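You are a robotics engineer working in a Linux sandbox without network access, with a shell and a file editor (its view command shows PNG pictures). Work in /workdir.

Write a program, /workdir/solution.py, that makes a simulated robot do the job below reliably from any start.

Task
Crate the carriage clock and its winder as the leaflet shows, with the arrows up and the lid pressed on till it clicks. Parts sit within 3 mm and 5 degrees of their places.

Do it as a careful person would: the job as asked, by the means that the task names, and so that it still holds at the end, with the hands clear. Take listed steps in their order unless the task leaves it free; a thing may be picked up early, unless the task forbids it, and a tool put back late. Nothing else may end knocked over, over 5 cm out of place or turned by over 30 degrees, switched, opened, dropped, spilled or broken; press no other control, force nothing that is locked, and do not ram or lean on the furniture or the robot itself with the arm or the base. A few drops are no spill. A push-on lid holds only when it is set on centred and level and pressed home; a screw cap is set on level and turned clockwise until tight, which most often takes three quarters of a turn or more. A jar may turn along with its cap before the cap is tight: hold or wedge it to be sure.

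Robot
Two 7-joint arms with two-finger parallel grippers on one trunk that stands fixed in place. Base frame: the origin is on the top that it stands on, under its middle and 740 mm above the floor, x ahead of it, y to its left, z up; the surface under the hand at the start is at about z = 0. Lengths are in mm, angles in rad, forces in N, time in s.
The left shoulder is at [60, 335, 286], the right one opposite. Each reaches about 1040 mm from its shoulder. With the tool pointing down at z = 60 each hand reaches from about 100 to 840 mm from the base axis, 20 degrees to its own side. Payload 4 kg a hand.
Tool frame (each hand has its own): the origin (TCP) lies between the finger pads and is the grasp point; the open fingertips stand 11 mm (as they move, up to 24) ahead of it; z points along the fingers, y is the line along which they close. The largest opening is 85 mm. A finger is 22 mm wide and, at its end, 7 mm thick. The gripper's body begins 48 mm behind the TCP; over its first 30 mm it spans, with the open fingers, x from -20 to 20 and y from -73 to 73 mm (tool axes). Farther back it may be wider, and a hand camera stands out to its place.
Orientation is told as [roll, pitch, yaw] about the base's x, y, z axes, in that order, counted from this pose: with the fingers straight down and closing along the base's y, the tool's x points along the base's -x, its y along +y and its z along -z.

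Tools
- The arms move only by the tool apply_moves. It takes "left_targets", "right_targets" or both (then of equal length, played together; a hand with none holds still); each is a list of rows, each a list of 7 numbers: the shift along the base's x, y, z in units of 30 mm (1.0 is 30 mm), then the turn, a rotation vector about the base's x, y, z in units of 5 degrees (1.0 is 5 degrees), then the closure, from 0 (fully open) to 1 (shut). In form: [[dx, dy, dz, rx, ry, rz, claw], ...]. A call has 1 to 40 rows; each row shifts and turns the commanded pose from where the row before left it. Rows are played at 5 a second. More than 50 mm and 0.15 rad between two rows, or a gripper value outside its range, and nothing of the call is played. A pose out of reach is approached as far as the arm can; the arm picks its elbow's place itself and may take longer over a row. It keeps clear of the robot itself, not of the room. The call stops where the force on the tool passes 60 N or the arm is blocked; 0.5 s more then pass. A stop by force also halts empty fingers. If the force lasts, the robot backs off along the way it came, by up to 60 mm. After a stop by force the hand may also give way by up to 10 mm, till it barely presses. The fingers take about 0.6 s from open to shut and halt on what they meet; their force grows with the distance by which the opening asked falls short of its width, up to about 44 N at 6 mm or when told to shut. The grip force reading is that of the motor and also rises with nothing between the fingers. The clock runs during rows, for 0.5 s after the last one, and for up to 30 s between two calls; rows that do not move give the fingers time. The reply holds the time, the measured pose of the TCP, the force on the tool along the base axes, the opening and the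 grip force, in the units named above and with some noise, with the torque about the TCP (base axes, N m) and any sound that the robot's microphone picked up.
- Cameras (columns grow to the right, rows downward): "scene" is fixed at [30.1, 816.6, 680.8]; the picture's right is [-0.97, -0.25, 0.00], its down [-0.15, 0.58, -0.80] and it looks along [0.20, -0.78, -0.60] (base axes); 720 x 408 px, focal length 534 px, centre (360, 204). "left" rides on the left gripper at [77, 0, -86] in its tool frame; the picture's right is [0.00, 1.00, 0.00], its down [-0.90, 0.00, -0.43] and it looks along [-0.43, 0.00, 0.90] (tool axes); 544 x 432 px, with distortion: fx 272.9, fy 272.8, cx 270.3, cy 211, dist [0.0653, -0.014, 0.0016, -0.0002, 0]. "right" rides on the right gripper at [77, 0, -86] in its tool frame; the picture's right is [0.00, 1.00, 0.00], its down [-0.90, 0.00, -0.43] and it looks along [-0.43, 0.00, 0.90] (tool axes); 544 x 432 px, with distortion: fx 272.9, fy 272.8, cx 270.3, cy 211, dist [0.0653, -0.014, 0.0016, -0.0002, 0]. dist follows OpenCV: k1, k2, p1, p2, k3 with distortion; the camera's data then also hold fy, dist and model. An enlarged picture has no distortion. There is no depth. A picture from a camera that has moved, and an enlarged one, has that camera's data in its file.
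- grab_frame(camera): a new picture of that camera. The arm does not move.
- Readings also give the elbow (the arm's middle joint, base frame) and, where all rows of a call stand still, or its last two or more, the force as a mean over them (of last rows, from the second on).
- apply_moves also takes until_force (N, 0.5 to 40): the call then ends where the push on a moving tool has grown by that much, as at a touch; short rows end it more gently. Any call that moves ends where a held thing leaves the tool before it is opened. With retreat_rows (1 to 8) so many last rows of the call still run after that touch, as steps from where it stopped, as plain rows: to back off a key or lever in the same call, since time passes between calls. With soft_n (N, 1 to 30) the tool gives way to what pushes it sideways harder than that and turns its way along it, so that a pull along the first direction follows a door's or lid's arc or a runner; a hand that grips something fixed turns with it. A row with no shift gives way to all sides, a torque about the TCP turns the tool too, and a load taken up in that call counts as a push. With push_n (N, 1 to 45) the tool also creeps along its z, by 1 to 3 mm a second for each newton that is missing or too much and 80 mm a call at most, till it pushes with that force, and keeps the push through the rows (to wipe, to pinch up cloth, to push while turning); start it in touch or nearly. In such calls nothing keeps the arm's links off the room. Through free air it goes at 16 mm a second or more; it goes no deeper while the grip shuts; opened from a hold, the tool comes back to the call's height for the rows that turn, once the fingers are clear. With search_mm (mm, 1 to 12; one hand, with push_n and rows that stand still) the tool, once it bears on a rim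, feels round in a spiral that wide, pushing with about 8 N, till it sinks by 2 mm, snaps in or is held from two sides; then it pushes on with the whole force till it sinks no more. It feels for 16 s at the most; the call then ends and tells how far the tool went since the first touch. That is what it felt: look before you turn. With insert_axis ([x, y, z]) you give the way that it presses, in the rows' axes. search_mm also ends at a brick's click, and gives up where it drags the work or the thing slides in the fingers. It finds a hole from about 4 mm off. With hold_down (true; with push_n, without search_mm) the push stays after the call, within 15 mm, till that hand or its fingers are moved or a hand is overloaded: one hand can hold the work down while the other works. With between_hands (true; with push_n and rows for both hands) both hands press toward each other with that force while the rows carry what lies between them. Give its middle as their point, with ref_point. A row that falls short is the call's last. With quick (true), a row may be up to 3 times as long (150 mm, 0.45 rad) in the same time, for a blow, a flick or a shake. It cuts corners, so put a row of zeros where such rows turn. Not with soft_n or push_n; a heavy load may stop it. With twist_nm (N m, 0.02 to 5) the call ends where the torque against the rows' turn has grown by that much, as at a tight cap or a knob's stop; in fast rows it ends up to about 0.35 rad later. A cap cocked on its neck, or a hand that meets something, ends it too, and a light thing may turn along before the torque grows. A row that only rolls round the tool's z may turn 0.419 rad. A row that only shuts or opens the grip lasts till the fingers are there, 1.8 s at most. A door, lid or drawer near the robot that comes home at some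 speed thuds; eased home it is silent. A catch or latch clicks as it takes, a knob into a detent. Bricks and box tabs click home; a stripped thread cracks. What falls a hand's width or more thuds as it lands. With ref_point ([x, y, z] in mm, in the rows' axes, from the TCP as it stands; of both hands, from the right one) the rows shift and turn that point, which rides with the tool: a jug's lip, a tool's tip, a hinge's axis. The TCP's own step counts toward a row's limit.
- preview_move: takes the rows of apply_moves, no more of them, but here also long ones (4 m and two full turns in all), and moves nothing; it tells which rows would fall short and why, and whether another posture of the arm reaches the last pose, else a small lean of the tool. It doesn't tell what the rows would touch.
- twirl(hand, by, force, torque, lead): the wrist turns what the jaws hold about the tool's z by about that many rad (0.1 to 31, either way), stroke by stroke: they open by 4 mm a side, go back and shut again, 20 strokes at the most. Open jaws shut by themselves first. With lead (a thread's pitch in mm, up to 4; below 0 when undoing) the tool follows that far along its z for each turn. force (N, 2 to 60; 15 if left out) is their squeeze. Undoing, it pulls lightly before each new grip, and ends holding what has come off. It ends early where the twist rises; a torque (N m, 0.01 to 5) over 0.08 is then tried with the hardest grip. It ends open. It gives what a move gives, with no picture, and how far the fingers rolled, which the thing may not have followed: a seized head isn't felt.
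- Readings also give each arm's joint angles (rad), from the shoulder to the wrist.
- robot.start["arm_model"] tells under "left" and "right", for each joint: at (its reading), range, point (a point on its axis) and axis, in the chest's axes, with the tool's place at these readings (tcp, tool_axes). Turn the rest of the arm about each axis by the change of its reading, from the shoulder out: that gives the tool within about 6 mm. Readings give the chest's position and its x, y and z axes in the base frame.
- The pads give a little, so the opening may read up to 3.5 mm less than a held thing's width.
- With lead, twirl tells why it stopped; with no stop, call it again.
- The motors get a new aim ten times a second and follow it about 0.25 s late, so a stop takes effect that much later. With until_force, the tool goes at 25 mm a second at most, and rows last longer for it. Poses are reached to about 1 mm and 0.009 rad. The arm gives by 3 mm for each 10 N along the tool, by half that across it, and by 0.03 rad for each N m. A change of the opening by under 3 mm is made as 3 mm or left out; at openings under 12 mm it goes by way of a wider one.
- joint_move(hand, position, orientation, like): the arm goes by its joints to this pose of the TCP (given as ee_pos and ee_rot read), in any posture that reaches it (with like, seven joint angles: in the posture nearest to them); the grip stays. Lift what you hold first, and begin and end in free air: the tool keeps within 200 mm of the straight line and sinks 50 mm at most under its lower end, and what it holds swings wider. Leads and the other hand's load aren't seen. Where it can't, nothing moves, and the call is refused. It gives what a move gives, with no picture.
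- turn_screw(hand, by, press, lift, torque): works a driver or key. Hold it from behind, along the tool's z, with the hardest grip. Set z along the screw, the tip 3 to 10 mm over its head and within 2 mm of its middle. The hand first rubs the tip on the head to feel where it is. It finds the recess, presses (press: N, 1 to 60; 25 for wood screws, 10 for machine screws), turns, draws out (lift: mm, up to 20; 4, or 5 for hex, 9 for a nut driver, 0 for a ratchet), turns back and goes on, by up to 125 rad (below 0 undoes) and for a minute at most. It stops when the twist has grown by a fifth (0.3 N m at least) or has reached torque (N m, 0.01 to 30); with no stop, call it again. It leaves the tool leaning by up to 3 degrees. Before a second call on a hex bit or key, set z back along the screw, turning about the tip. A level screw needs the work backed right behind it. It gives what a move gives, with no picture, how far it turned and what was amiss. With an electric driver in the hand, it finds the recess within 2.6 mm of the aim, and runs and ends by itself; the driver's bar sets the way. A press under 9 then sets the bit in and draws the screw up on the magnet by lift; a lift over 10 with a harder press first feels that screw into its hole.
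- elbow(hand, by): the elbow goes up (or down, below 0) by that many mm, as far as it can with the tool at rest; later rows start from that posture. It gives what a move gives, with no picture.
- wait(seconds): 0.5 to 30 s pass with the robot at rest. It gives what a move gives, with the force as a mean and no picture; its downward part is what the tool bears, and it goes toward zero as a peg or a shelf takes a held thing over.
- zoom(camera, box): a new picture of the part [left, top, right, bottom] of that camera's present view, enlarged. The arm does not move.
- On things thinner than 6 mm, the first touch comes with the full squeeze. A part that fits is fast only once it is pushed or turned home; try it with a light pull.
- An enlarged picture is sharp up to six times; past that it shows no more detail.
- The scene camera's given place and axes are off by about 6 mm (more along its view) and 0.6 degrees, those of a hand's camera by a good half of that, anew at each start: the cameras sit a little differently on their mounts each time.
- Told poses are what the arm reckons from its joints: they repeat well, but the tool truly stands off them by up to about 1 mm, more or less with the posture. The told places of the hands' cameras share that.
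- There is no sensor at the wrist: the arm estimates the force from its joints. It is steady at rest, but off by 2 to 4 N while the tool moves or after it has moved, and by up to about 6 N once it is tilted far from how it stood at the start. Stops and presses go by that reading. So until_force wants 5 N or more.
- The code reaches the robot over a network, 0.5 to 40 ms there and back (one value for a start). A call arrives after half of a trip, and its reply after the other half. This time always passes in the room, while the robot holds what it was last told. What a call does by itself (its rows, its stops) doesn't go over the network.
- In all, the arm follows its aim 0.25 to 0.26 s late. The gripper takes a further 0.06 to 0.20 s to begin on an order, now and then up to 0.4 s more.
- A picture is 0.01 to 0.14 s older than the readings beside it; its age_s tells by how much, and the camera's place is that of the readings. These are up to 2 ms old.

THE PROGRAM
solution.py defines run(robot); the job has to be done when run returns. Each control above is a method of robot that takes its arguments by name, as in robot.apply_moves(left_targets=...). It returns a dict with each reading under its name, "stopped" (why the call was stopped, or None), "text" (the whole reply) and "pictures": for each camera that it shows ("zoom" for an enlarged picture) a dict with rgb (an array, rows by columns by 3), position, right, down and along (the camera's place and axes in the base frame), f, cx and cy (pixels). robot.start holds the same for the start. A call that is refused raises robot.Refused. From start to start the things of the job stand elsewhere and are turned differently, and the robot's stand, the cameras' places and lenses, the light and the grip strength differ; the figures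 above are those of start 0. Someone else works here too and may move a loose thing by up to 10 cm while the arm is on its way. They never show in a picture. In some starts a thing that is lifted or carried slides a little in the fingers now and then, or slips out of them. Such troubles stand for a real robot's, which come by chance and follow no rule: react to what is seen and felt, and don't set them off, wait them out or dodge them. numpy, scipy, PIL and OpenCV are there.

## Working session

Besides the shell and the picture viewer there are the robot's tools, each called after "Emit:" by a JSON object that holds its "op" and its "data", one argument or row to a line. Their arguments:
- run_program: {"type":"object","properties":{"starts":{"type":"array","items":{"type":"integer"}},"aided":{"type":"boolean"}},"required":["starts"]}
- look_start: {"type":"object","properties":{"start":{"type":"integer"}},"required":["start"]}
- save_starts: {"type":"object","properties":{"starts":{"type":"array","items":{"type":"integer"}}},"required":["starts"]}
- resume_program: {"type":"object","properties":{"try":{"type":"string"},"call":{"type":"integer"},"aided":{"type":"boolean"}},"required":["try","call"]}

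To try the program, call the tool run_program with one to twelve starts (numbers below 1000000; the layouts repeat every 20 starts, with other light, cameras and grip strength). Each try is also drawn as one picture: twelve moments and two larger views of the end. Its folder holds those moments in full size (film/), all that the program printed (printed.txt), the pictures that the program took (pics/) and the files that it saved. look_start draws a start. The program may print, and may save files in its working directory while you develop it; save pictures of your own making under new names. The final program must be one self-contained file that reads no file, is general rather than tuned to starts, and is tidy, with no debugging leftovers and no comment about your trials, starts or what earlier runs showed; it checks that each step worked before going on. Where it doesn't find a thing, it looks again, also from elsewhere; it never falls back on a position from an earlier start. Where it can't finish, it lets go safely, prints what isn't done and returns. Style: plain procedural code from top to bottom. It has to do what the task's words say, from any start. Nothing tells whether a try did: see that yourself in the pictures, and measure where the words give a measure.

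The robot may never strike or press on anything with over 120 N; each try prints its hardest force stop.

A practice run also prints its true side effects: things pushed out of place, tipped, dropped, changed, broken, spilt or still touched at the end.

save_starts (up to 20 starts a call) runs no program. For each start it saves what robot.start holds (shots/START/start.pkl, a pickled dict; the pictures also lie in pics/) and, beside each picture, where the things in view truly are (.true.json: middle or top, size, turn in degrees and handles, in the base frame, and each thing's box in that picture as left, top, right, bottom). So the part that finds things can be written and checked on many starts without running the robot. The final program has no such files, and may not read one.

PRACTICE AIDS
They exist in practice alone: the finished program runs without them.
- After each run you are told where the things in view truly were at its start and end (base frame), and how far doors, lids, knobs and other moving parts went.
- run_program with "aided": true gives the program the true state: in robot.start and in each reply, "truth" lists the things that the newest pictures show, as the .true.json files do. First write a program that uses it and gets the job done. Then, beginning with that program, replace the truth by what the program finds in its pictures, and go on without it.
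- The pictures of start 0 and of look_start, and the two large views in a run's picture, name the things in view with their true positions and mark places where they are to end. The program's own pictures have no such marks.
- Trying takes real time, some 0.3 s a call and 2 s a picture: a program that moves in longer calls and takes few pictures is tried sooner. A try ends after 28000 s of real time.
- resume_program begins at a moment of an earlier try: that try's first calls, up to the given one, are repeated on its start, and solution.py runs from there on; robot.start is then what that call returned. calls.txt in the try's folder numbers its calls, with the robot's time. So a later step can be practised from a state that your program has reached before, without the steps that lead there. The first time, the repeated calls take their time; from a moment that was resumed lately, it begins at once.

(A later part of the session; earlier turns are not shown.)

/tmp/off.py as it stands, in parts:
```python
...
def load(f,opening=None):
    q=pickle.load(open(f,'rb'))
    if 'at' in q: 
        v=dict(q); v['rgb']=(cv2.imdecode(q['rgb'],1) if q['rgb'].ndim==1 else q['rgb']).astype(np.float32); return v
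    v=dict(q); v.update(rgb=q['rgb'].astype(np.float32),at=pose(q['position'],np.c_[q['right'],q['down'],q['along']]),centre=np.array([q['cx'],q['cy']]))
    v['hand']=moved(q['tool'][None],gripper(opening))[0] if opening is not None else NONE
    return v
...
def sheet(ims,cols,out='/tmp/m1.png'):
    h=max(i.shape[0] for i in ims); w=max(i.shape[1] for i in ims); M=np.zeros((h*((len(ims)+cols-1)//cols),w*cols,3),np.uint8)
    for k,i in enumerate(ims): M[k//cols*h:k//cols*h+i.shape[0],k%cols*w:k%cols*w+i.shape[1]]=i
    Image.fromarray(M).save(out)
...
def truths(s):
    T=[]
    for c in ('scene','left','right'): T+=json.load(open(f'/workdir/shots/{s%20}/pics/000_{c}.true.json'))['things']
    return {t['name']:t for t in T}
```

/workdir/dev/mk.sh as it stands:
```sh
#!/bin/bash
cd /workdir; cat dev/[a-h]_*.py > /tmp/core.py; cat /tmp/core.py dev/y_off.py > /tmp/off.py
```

```bash
cd /workdir; cat dev/x_util.py dev/x_exp.py dev/y_off.py dev/y_fake.py; cat /tmp/t5.py; ls runs; ls shots | head -30
```

```text
import pickle, time
from PIL import Image
def say(tag,h,r):
    extra=[l[:160] for l in r['text'].split('\n') if not l.startswith(('stopped in row','left_','right_','chest','t:','left joints','right joints','stops so far'))]
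    print(tag,'STOP'*bool(r['stopped']),r['t'],r[h+'_ee_pos'],r[h+'_contact_force'],r[h+'_opening'],r[h+'_finger_force'],extra)
def keep(v,name,**kw):
    q=dict(v,**kw); q['rgb']=cv2.imencode('.png',v['rgb'].astype(np.uint8))[1].ravel(); pickle.dump(q,open(name+'.pkl','wb')); return v
TN={'foam bed':'foam bed','clock':'carriage clock','foam cap':'foam cap','lid':'crate lid','winder':'clock winder'}
def brief(T): return np.r_[T[:3,3],Rotation.from_matrix(T[:3,:3]).as_euler('xyz',degrees=True)].round(2).tolist()
def run(robot):
    begin(robot); T=robot.start['truth']; b=[t for t in T if t['name']=='crate base'][0]
    draw_back(robot)
    for h in HANDS:
        a=state[h]; keep(look(robot,h),'first_'+h,tool=a['at'])
        keep(look(robot,h,carry(a['at'],[(11,-50,11),(11,50,11),(-11,50,-28),(-11,-50,-28)])),'fing_'+h,tool=a['at'],opening=a['opening'],mount=a['mount'])
    h=go_and_see(robot,np.array([300,0,30.]),430); keep(look(robot,h),'s0',tool=state[h]['at']); log=[h]
    state['crate']=pose((*b['centre'][:2],0))@spin(-90)
    state['parts']={n:state['crate']@r for n,(k,g,r) in PARTS.items() if r is not None}
    for k,p in enumerate(((-290,20,30),(290,-60,30),(-120,-130,30),(0,60,30))):
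        h=go_and_see(robot,carry(state['crate'],p),420); log.append(h)
        if h: keep(look(robot,h),f's{k+1}',tool=state[h]['at'])
    for h in HANDS:
        log.append(park(robot,other(h)))
        g=go_and_see(robot,carry(state['crate'],(0,0,54)),230,[h]); log.append(g)
        if g: keep(look(robot,h,carry(state['crate'],[(a*92,b*63,54) for a in SIDES for b in SIDES])),'base_'+h,tool=state[h]['at'],mount=state[h]['mount'])
    print(log)
# offline helpers
import pickle,glob,json,time,sys
from PIL import Image
np.set_printoptions(precision=2,suppress=True,linewidth=170)
for sh in KINDS.values():
    if 'edges' not in sh: sh['edges']=outline(sh['solids'],max(sh['size'])/30)
NONE=np.zeros((0,15))
def load(f,opening=None):
    q=pickle.load(open(f,'rb'))
    if 'at' in q: 
        v=dict(q); v['rgb']=(cv2.imdecode(q['rgb'],1) if q['rgb'].ndim==1 else q['rgb']).astype(np.float32); return v
    v=dict(q); v.update(rgb=q['rgb'].astype(np.float32),at=pose(q['position'],np.c_[q['right'],q['down'],q['along']]),centre=np.array([q['cx'],q['cy']]))
    v['hand']=moved(q['tool'][None],gripper(opening))[0] if opening is not None else NONE
    return v
def draw(v,items,zoom=2,blockers=NONE,gain=1.):
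    im=cv2.resize(np.clip(v['rgb']*gain,0,255).astype(np.uint8),None,fx=zoom,fy=zoom,interpolation=cv2.INTER_CUBIC)
    for sh,fr,col in items:
        p,_=seen_edges(v,sh,fr,np.vstack([blockers,v['hand']]))
        for u in project(v,p)[0]: cv2.circle(im,tuple(int(round(c*8)) for c in (u+.5)*zoom-.5),10,col,-1,cv2.LINE_AA,3)
    return im
def sheet(ims,cols,out='/tmp/m1.png'):
    h=max(i.shape[0] for i in ims); w=max(i.shape[1] for i in ims); M=np.zeros((h*((len(ims)+cols-1)//cols),w*cols,3),np.uint8)
    for k,i in enumerate(ims): M[k//cols*h:k//cols*h+i.shape[0],k%cols*w:k%cols*w+i.shape[1]]=i
    Image.fromarray(M).save(out)
def brief(T): return np.r_[T[:3,3],Rotation.from_matrix(T[:3,:3]).as_euler('xyz',degrees=True)].round(2)
def truths(s):
    T=[]
    for c in ('scene','left','right'): T+=json.load(open(f'/workdir/shots/{s%20}/pics/000_{c}.true.json'))['things']
    return {t['name']:t for t in T}
# kinematic stand-in for the robot, for smoke tests
class Fake:
    class Refused(Exception): pass
    def __init__(s,n):
        s.start=pickle.load(open(f'/workdir/shots/{n}/start.pkl','rb')); T=[]
        for c in ('scene','left','right'): T+=json.load(open(f'/workdir/shots/{n}/pics/000_{c}.true.json'))['things']
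        s.start['truth']=T; s.r={k:v for k,v in s.start.items()}; s.r.update(stopped=None,text=''); s.t=0; s.n=0
    def put(s,h,T):
        s.r[h+'_ee_pos']=T[:3,3].tolist(); s.r[h+'_ee_rot']=Rotation.from_matrix(T[:3,:3]@DOWN).as_euler('xyz').tolist(); s.r[h+'_joint angles']=posture(h,T[None])[0][0].tolist(); s.n+=1; s.r['t']=round(s.t,1); return dict(s.r)
    def joint_move(s,hand,position,like,orientation):
        s.t+=0.8+np.abs(np.array(like)-s.r[hand+'_joint angles']).max()/0.49
        return s.put(hand,pose(position,Rotation.from_euler('xyz',orientation).as_matrix()@DOWN))
    def apply_moves(s,**kw):
        h='left' if 'left_targets' in kw else 'right'; T=pose(s.r[h+'_ee_pos'],Rotation.from_euler('xyz',s.r[h+'_ee_rot']).as_matrix()@DOWN)
        for row in kw[h+'_targets']: T=pose(T[:3,3]+30*np.array(row[:3]),turn(np.radians(5*np.array(row[3:6])))@T[:3,:3]); s.t+=.2
        s.t+=.5; s.r[h+'_opening']=85*(1-row[6]); return s.put(h,T)
    def zoom(s,camera,box): return dict(pictures=dict(zoom=s.start['pictures'][camera]))
exec(open('/tmp/off.py').read()); exec(open('/workdir/solution.py').read()); exec(open('/workdir/dev/y_fake.py').read())
keep=lambda *a,**k:0
for n in range(20):
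    r=Fake(n); t=time.time(); run(r); print(n,round(r.t),r.n,round(time.time()-t,1))
002_start17
003_start17
004_start17
005_start17
006_start2
007_start2
008_start2
009_start2
010_start2
011_start2
012_start0
012_start15
012_start17
013_start21
013_start23
013_start25
013_start26
013_start27
013_start30
013_start31
013_start33
013_start34
013_start35
013_start38
013_start39
0
1
10
11
12
13
14
15
16
17
18
19
2
3
4
5
6
7
8
9
```

```bash
cd /workdir; bash dev/mk.sh; cat > /tmp/v1.py <<'E'
exec(open('/tmp/off.py').read())
S=pickle.load(open('/workdir/dev/survey.pkl','rb'))
print({k:list(v.keys()) if isinstance(v,dict) else len(v) for k,v in S.items()})
s=S[23]
print(type(s), s['s0'].keys() if isinstance(s,dict) else s[0].keys())
sheet([v['rgb'] for v in s.values()],3)
for n in (3,):
    for k,t in truths(n).items(): print(k,{a:b for a,b in t.items() if a!='name'})
E
python /tmp/v1.py
```

```text
{21: 9, 23: 9, 25: 9, 26: 9, 27: 9, 30: 9, 31: 9, 33: 9, 34: 9, 35: 9, 38: 9, 39: 9}
<class 'list'> dict_keys(['rgb', 'at', 'f', 'centre', 'hand', 'tool', 'name'])Traceback (most recent call last):
  File "/tmp/v1.py", line 6, in <module>
    sheet([v['rgb'] for v in s.values()],3)
                             ^^^^^^^^
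AttributeError: 'list' object has no attribute 'values'
```

View /tmp/m1.png

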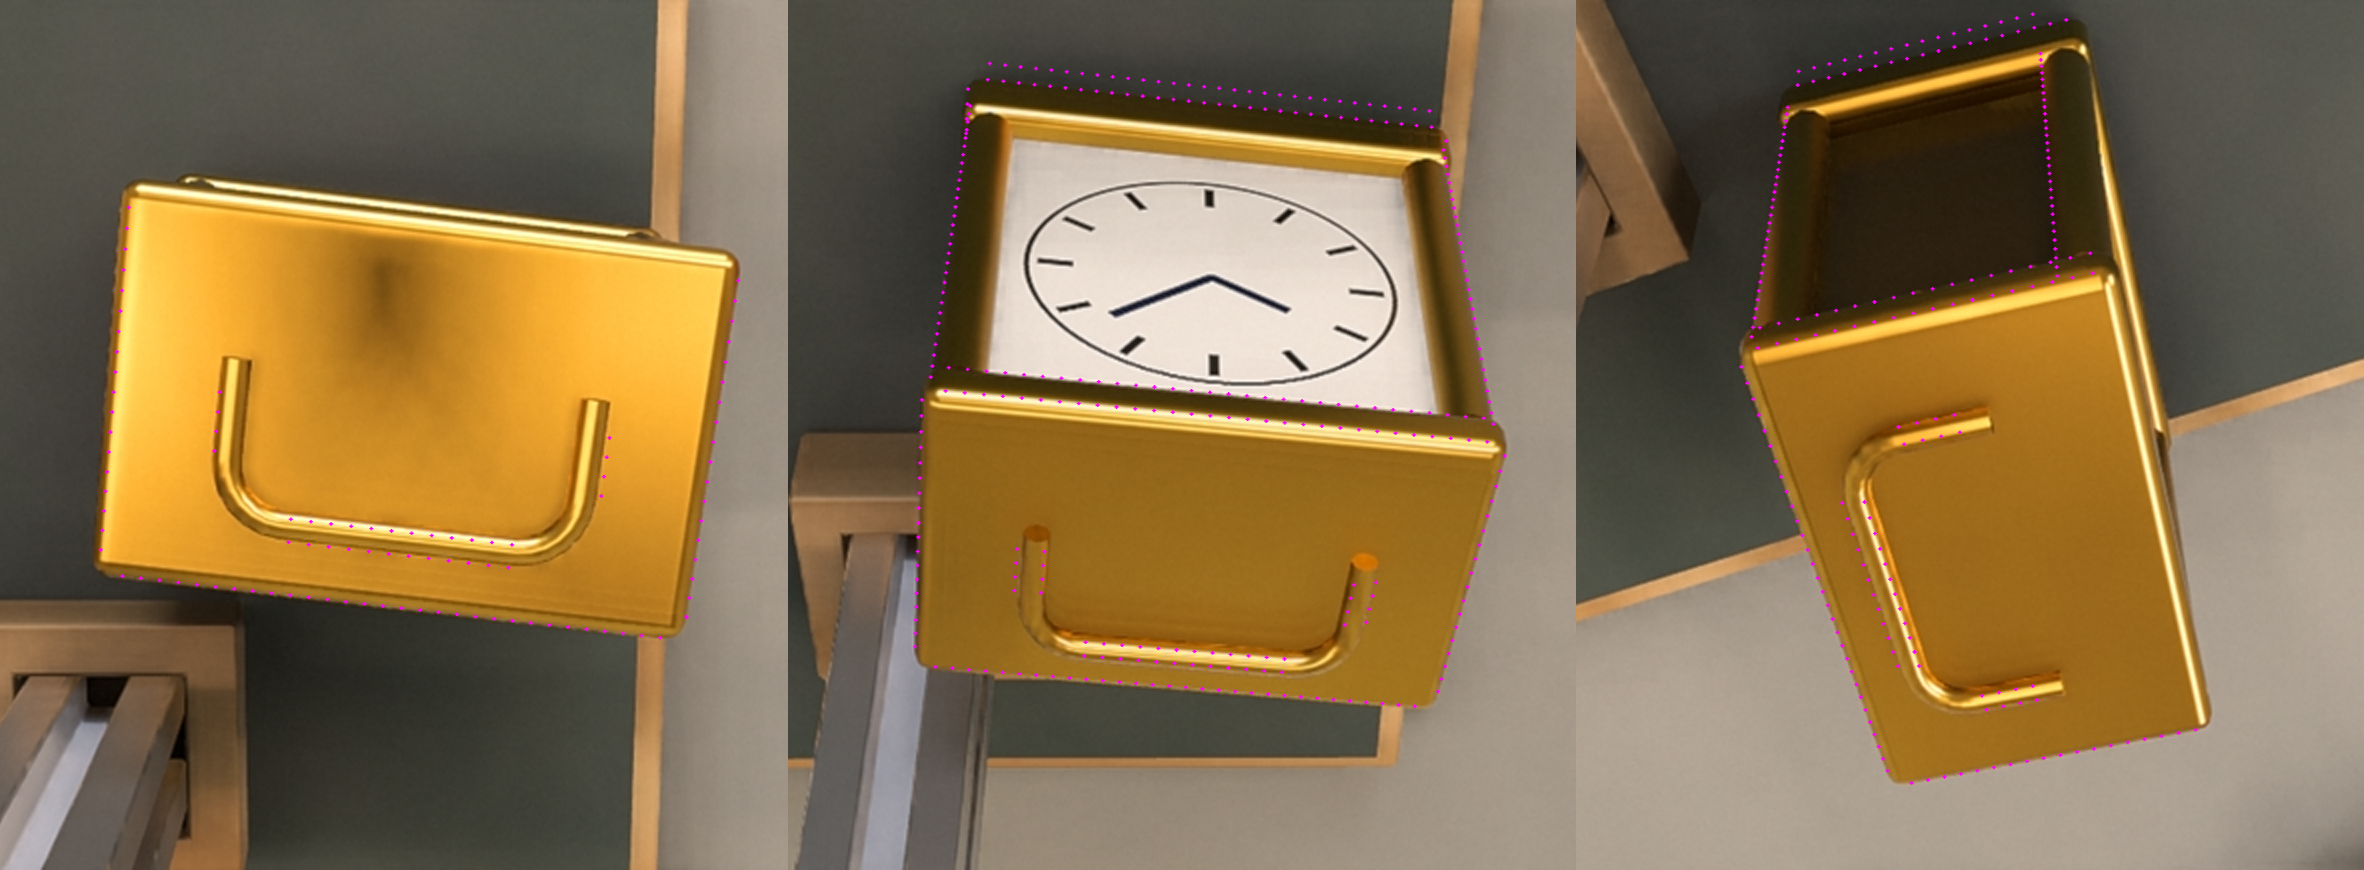

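View /workdir/start0/pics/000_scene.png

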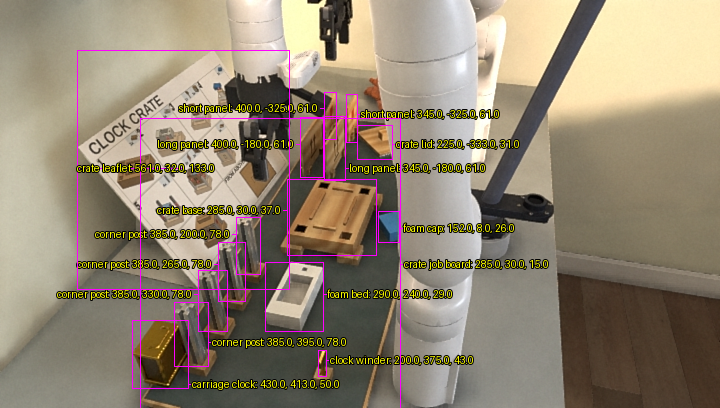

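```bash
cd /workdir; cat > /tmp/v1.py <<'E'
exec(open('/tmp/off.py').read())
S=pickle.load(open('/workdir/dev/survey.pkl','rb'))
s=S[23]
sheet([v['rgb'] for v in s],3)
for n in (3,):
    for k,t in truths(n).items(): print(k,{a:b for a,b in t.items() if a!='name'})
for n in range(20):
    T=truths(n); b=np.array(T['crate base']['centre'][:2])
    out=[]
    for k in ('foam bed','carriage clock','foam cap','crate lid','crate leaflet'):
        if k in T:
            t=T[k]; d=np.array(t['centre'][:2])-b
            out.append(f"{k.split()[1]} {-d[1]:.0f},{d[0]:.0f},{t['centre'][2]:.0f} "+' '.join(str(np.round(t[q]).astype(int).tolist()) for q in t if q not in('name','centre','size','box','handles','top')))
    print(n,b,' | '.join(out))
E
python /tmp/v1.py
```

```text
foam bed {'centre': [340.0, 240.0, 29.0], 'size': [118.0, 58.0, 30.0], 'yaw': -90.0, 'tilt': 0, 'foot_top_z': [14.0, 44.0], 'box': [496, 101, 552, 155]}
carriage clock {'centre': [551.0, 387.0, 20.0], 'size': [62.0, 40.0, 72.0], 'yaw': -100.0, 'tilt': 90, 'foot_top_z': [0.0, 40.0]}
clock winder {'centre': [250.0, 375.0, 43.0], 'size': [24.0, 7.0, 50.0], 'yaw': -90.0, 'tilt': 0, 'foot_top_z': [18.0, 68.0]}
foam cap {'centre': [164.0, 136.0, 22.0], 'size': [84.0, 58.0, 23.0], 'yaw': -169.0, 'tilt': 13, 'foot_top_z': [0.0, 44.0], 'box': [494, -16, 551, -3]}
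corner post {'centre': [435.0, 395.0, 78.0], 'size': [20.0, 20.0, 119.0], 'yaw': -90.0, 'tilt': 0, 'foot_top_z': [18.0, 137.0]}
long panel {'centre': [395.0, -180.0, 61.0], 'size': [134.0, 5.0, 94.0], 'yaw': -90.0, 'tilt': 0, 'foot_top_z': [14.0, 108.0], 'box': [146, 166, 272, 196]}
short panel {'centre': [395.0, -325.0, 61.0], 'size': [76.0, 5.0, 94.0], 'yaw': -90.0, 'tilt': 0, 'foot_top_z': [14.0, 108.0], 'box': [30, 165, 144, 195]}
crate lid {'centre': [278.0, -278.0, 31.0], 'size': [176.0, 118.0, 34.0], 'yaw': 165.0, 'tilt': 0, 'foot_top_z': [14.0, 48.0], 'box': [65, -14, 194, 158]}
crate base {'centre': [335.0, 30.0, 37.0], 'size': [184.0, 126.0, 46.0], 'yaw': -90.0, 'tilt': 0, 'foot_top_z': [14.0, 60.0], 'box': [308, 63, 500, 181]}
crate job board {'centre': [335.0, 30.0, 15.0], 'size': [880.0, 310.0, 30.0], 'yaw': -90.0, 'tilt': 0, 'foot_top_z': [0.0, 30.0], 'box': [-14, -16, 555, 230]}
crate leaflet {'centre': [616.0, -52.0, 133.0], 'size': [420.0, 193.0, 265.0], 'yaw': -90.0, 'tilt': 0, 'foot_top_z': [0.0, 265.0], 'box': [133, 241, 505, 438]}
0 [285.  30.] bed -210,5,29 -90 0 [14, 44] | clock -383,145,50 91 0 [14, 86] | cap 22,-133,26 36 0 [14, 37] | lid 363,-60,31 -139 0 [14, 48] | leaflet -2,276,133 -92 0 [0, 265]
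1 [ 335. -220.] bed -208,-29,29 -125 0 [14, 44] | clock -433,96,50 -34 0 [14, 86] | cap -185,-187,20 -34 10 [0, 40] | lid 267,-117,31 48 0 [14, 48] | leaflet -1,279,133 -89 0 [0, 265]
2 [335.  80.] bed -226,11,29 126 0 [14, 44] | clock -302,150,50 -100 0 [14, 86] | cap -75,-138,26 99 0 [14, 37] | lid 303,-96,31 -135 0 [14, 48] | leaflet -0,280,133 -90 0 [0, 265]
3 [335.  30.] bed -210,5,29 -90 0 [14, 44] | clock -357,216,20 -100 90 [0, 40] | cap -106,-171,22 -169 13 [0, 44] | lid 308,-57,31 165 0 [14, 48] | leaflet 82,281,133 -90 0 [0, 265]
4 [335.  80.] bed -210,5,29 -90 0 [14, 44] | clock -313,-1,50 157 0 [14, 86] | cap -123,-127,26 -97 0 [14, 37] | lid 374,-54,31 -86 0 [14, 48]
5 [285.  30.] bed -226,-12,29 50 0 [14, 44] | clock -508,44,20 -13 90 [0, 40] | cap -135,-190,20 128 10 [0, 39] | lid 361,-71,31 -64 0 [14, 48] | leaflet -3,271,133 -91 0 [0, 265]
6 [285. 130.] bed -202,20,29 -88 0 [14, 44] | clock -499,-30,20 -155 90 [0, 40] | cap 19,-176,20 85 16 [0, 40] | lid 315,-144,31 -165 0 [14, 48] | leaflet -13,271,133 -91 0 [0, 265]
7 [335. -20.] bed -221,34,29 -77 0 [14, 44] | clock -343,-24,50 -17 0 [14, 86] | cap -48,-163,23 -90 26 [0, 46] | lid 322,-96,31 115 0 [14, 48] | leaflet -5,276,133 -90 0 [0, 265]
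8 [335.  80.] bed -179,-6,29 93 0 [14, 44] | clock -370,-28,50 103 0 [14, 86] | cap -153,-166,23 -146 14 [0, 46] | lid 273,-116,31 -174 0 [14, 48] | leaflet 76,279,133 -90 0 [0, 265]
9 [285. 130.] bed -178,-16,29 -4 0 [14, 44] | clock -285,26,50 90 0 [14, 86] | cap 46,-153,26 -104 0 [14, 37] | lid 308,-150,31 20 0 [14, 48] | leaflet -10,277,133 -91 0 [0, 265]
10 [335. 180.] bed -227,25,29 110 0 [14, 44] | clock -340,51,50 104 0 [14, 86] | cap -189,-143,26 -102 0 [14, 37] | lid 324,-120,31 48 0 [14, 48] | leaflet -0,280,133 -90 0 [0, 265]
11 [335. 130.] bed 19,139,29 -93 0 [14, 44] | clock -469,37,44 -110 19 [0, 88] | cap -116,-163,24 14 15 [0, 47] | lid 353,-90,31 141 0 [14, 48] | leaflet -0,280,133 -90 0 [0, 265]
12 [335. -20.] bed -175,-6,29 150 0 [14, 44] | clock -417,54,50 5 0 [14, 86] | cap -208,-151,26 16 0 [14, 37] | lid 286,-67,31 -168 0 [14, 48] | leaflet -0,280,133 -90 0 [0, 265]
13 [335. -20.] bed -59,124,29 89 0 [14, 44] | clock -260,53,50 90 0 [14, 86] | cap -18,-175,20 90 17 [0, 40] | lid 308,-78,31 -42 0 [14, 48] | leaflet -0,280,133 -90 0 [0, 265]
14 [335. -20.] bed -227,-8,29 0 0 [14, 44] | clock -324,213,20 77 90 [0, 40] | cap -150,-145,26 -70 0 [14, 37] | lid 330,-104,31 -16 0 [14, 48] | leaflet -53,273,133 -91 0 [0, 265]
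15 [ 335. -320.] bed -210,5,29 -90 0 [14, 44] | clock -324,-30,50 21 0 [14, 86] | cap -198,-193,19 175 10 [0, 38] | lid 257,-140,31 75 0 [14, 48] | leaflet -20,271,133 -89 0 [0, 265]
16 [335. -20.] bed -181,-21,29 -17 0 [14, 44] | clock -306,152,50 -112 0 [14, 86] | cap 77,-150,26 -155 0 [14, 37] | lid 284,-105,31 175 0 [14, 48] | leaflet -19,278,133 -90 0 [0, 265]
17 [335.  80.] bed -210,5,29 -90 0 [14, 44] | clock -404,50,50 -97 0 [14, 86] | cap -177,-160,24 -180 19 [0, 49] | lid 380,-56,31 -104 0 [14, 48] | leaflet 20,281,133 -90 0 [0, 265]
18 [335. 180.] bed -210,5,29 -90 0 [14, 44] | clock -501,99,20 -154 90 [0, 40] | cap -59,-123,26 -111 0 [14, 37] | lid 328,-122,31 -46 0 [14, 48] | leaflet 12,278,133 -89 0 [0, 265]
19 [285.  30.] bed -203,-23,29 29 0 [14, 44] | clock -437,181,43 -175 18 [0, 87] | cap -168,-182,21 138 11 [0, 41] | lid 309,-81,31 106 0 [14, 48] | leaflet 5,277,133 -89 0 [0, 265]
```

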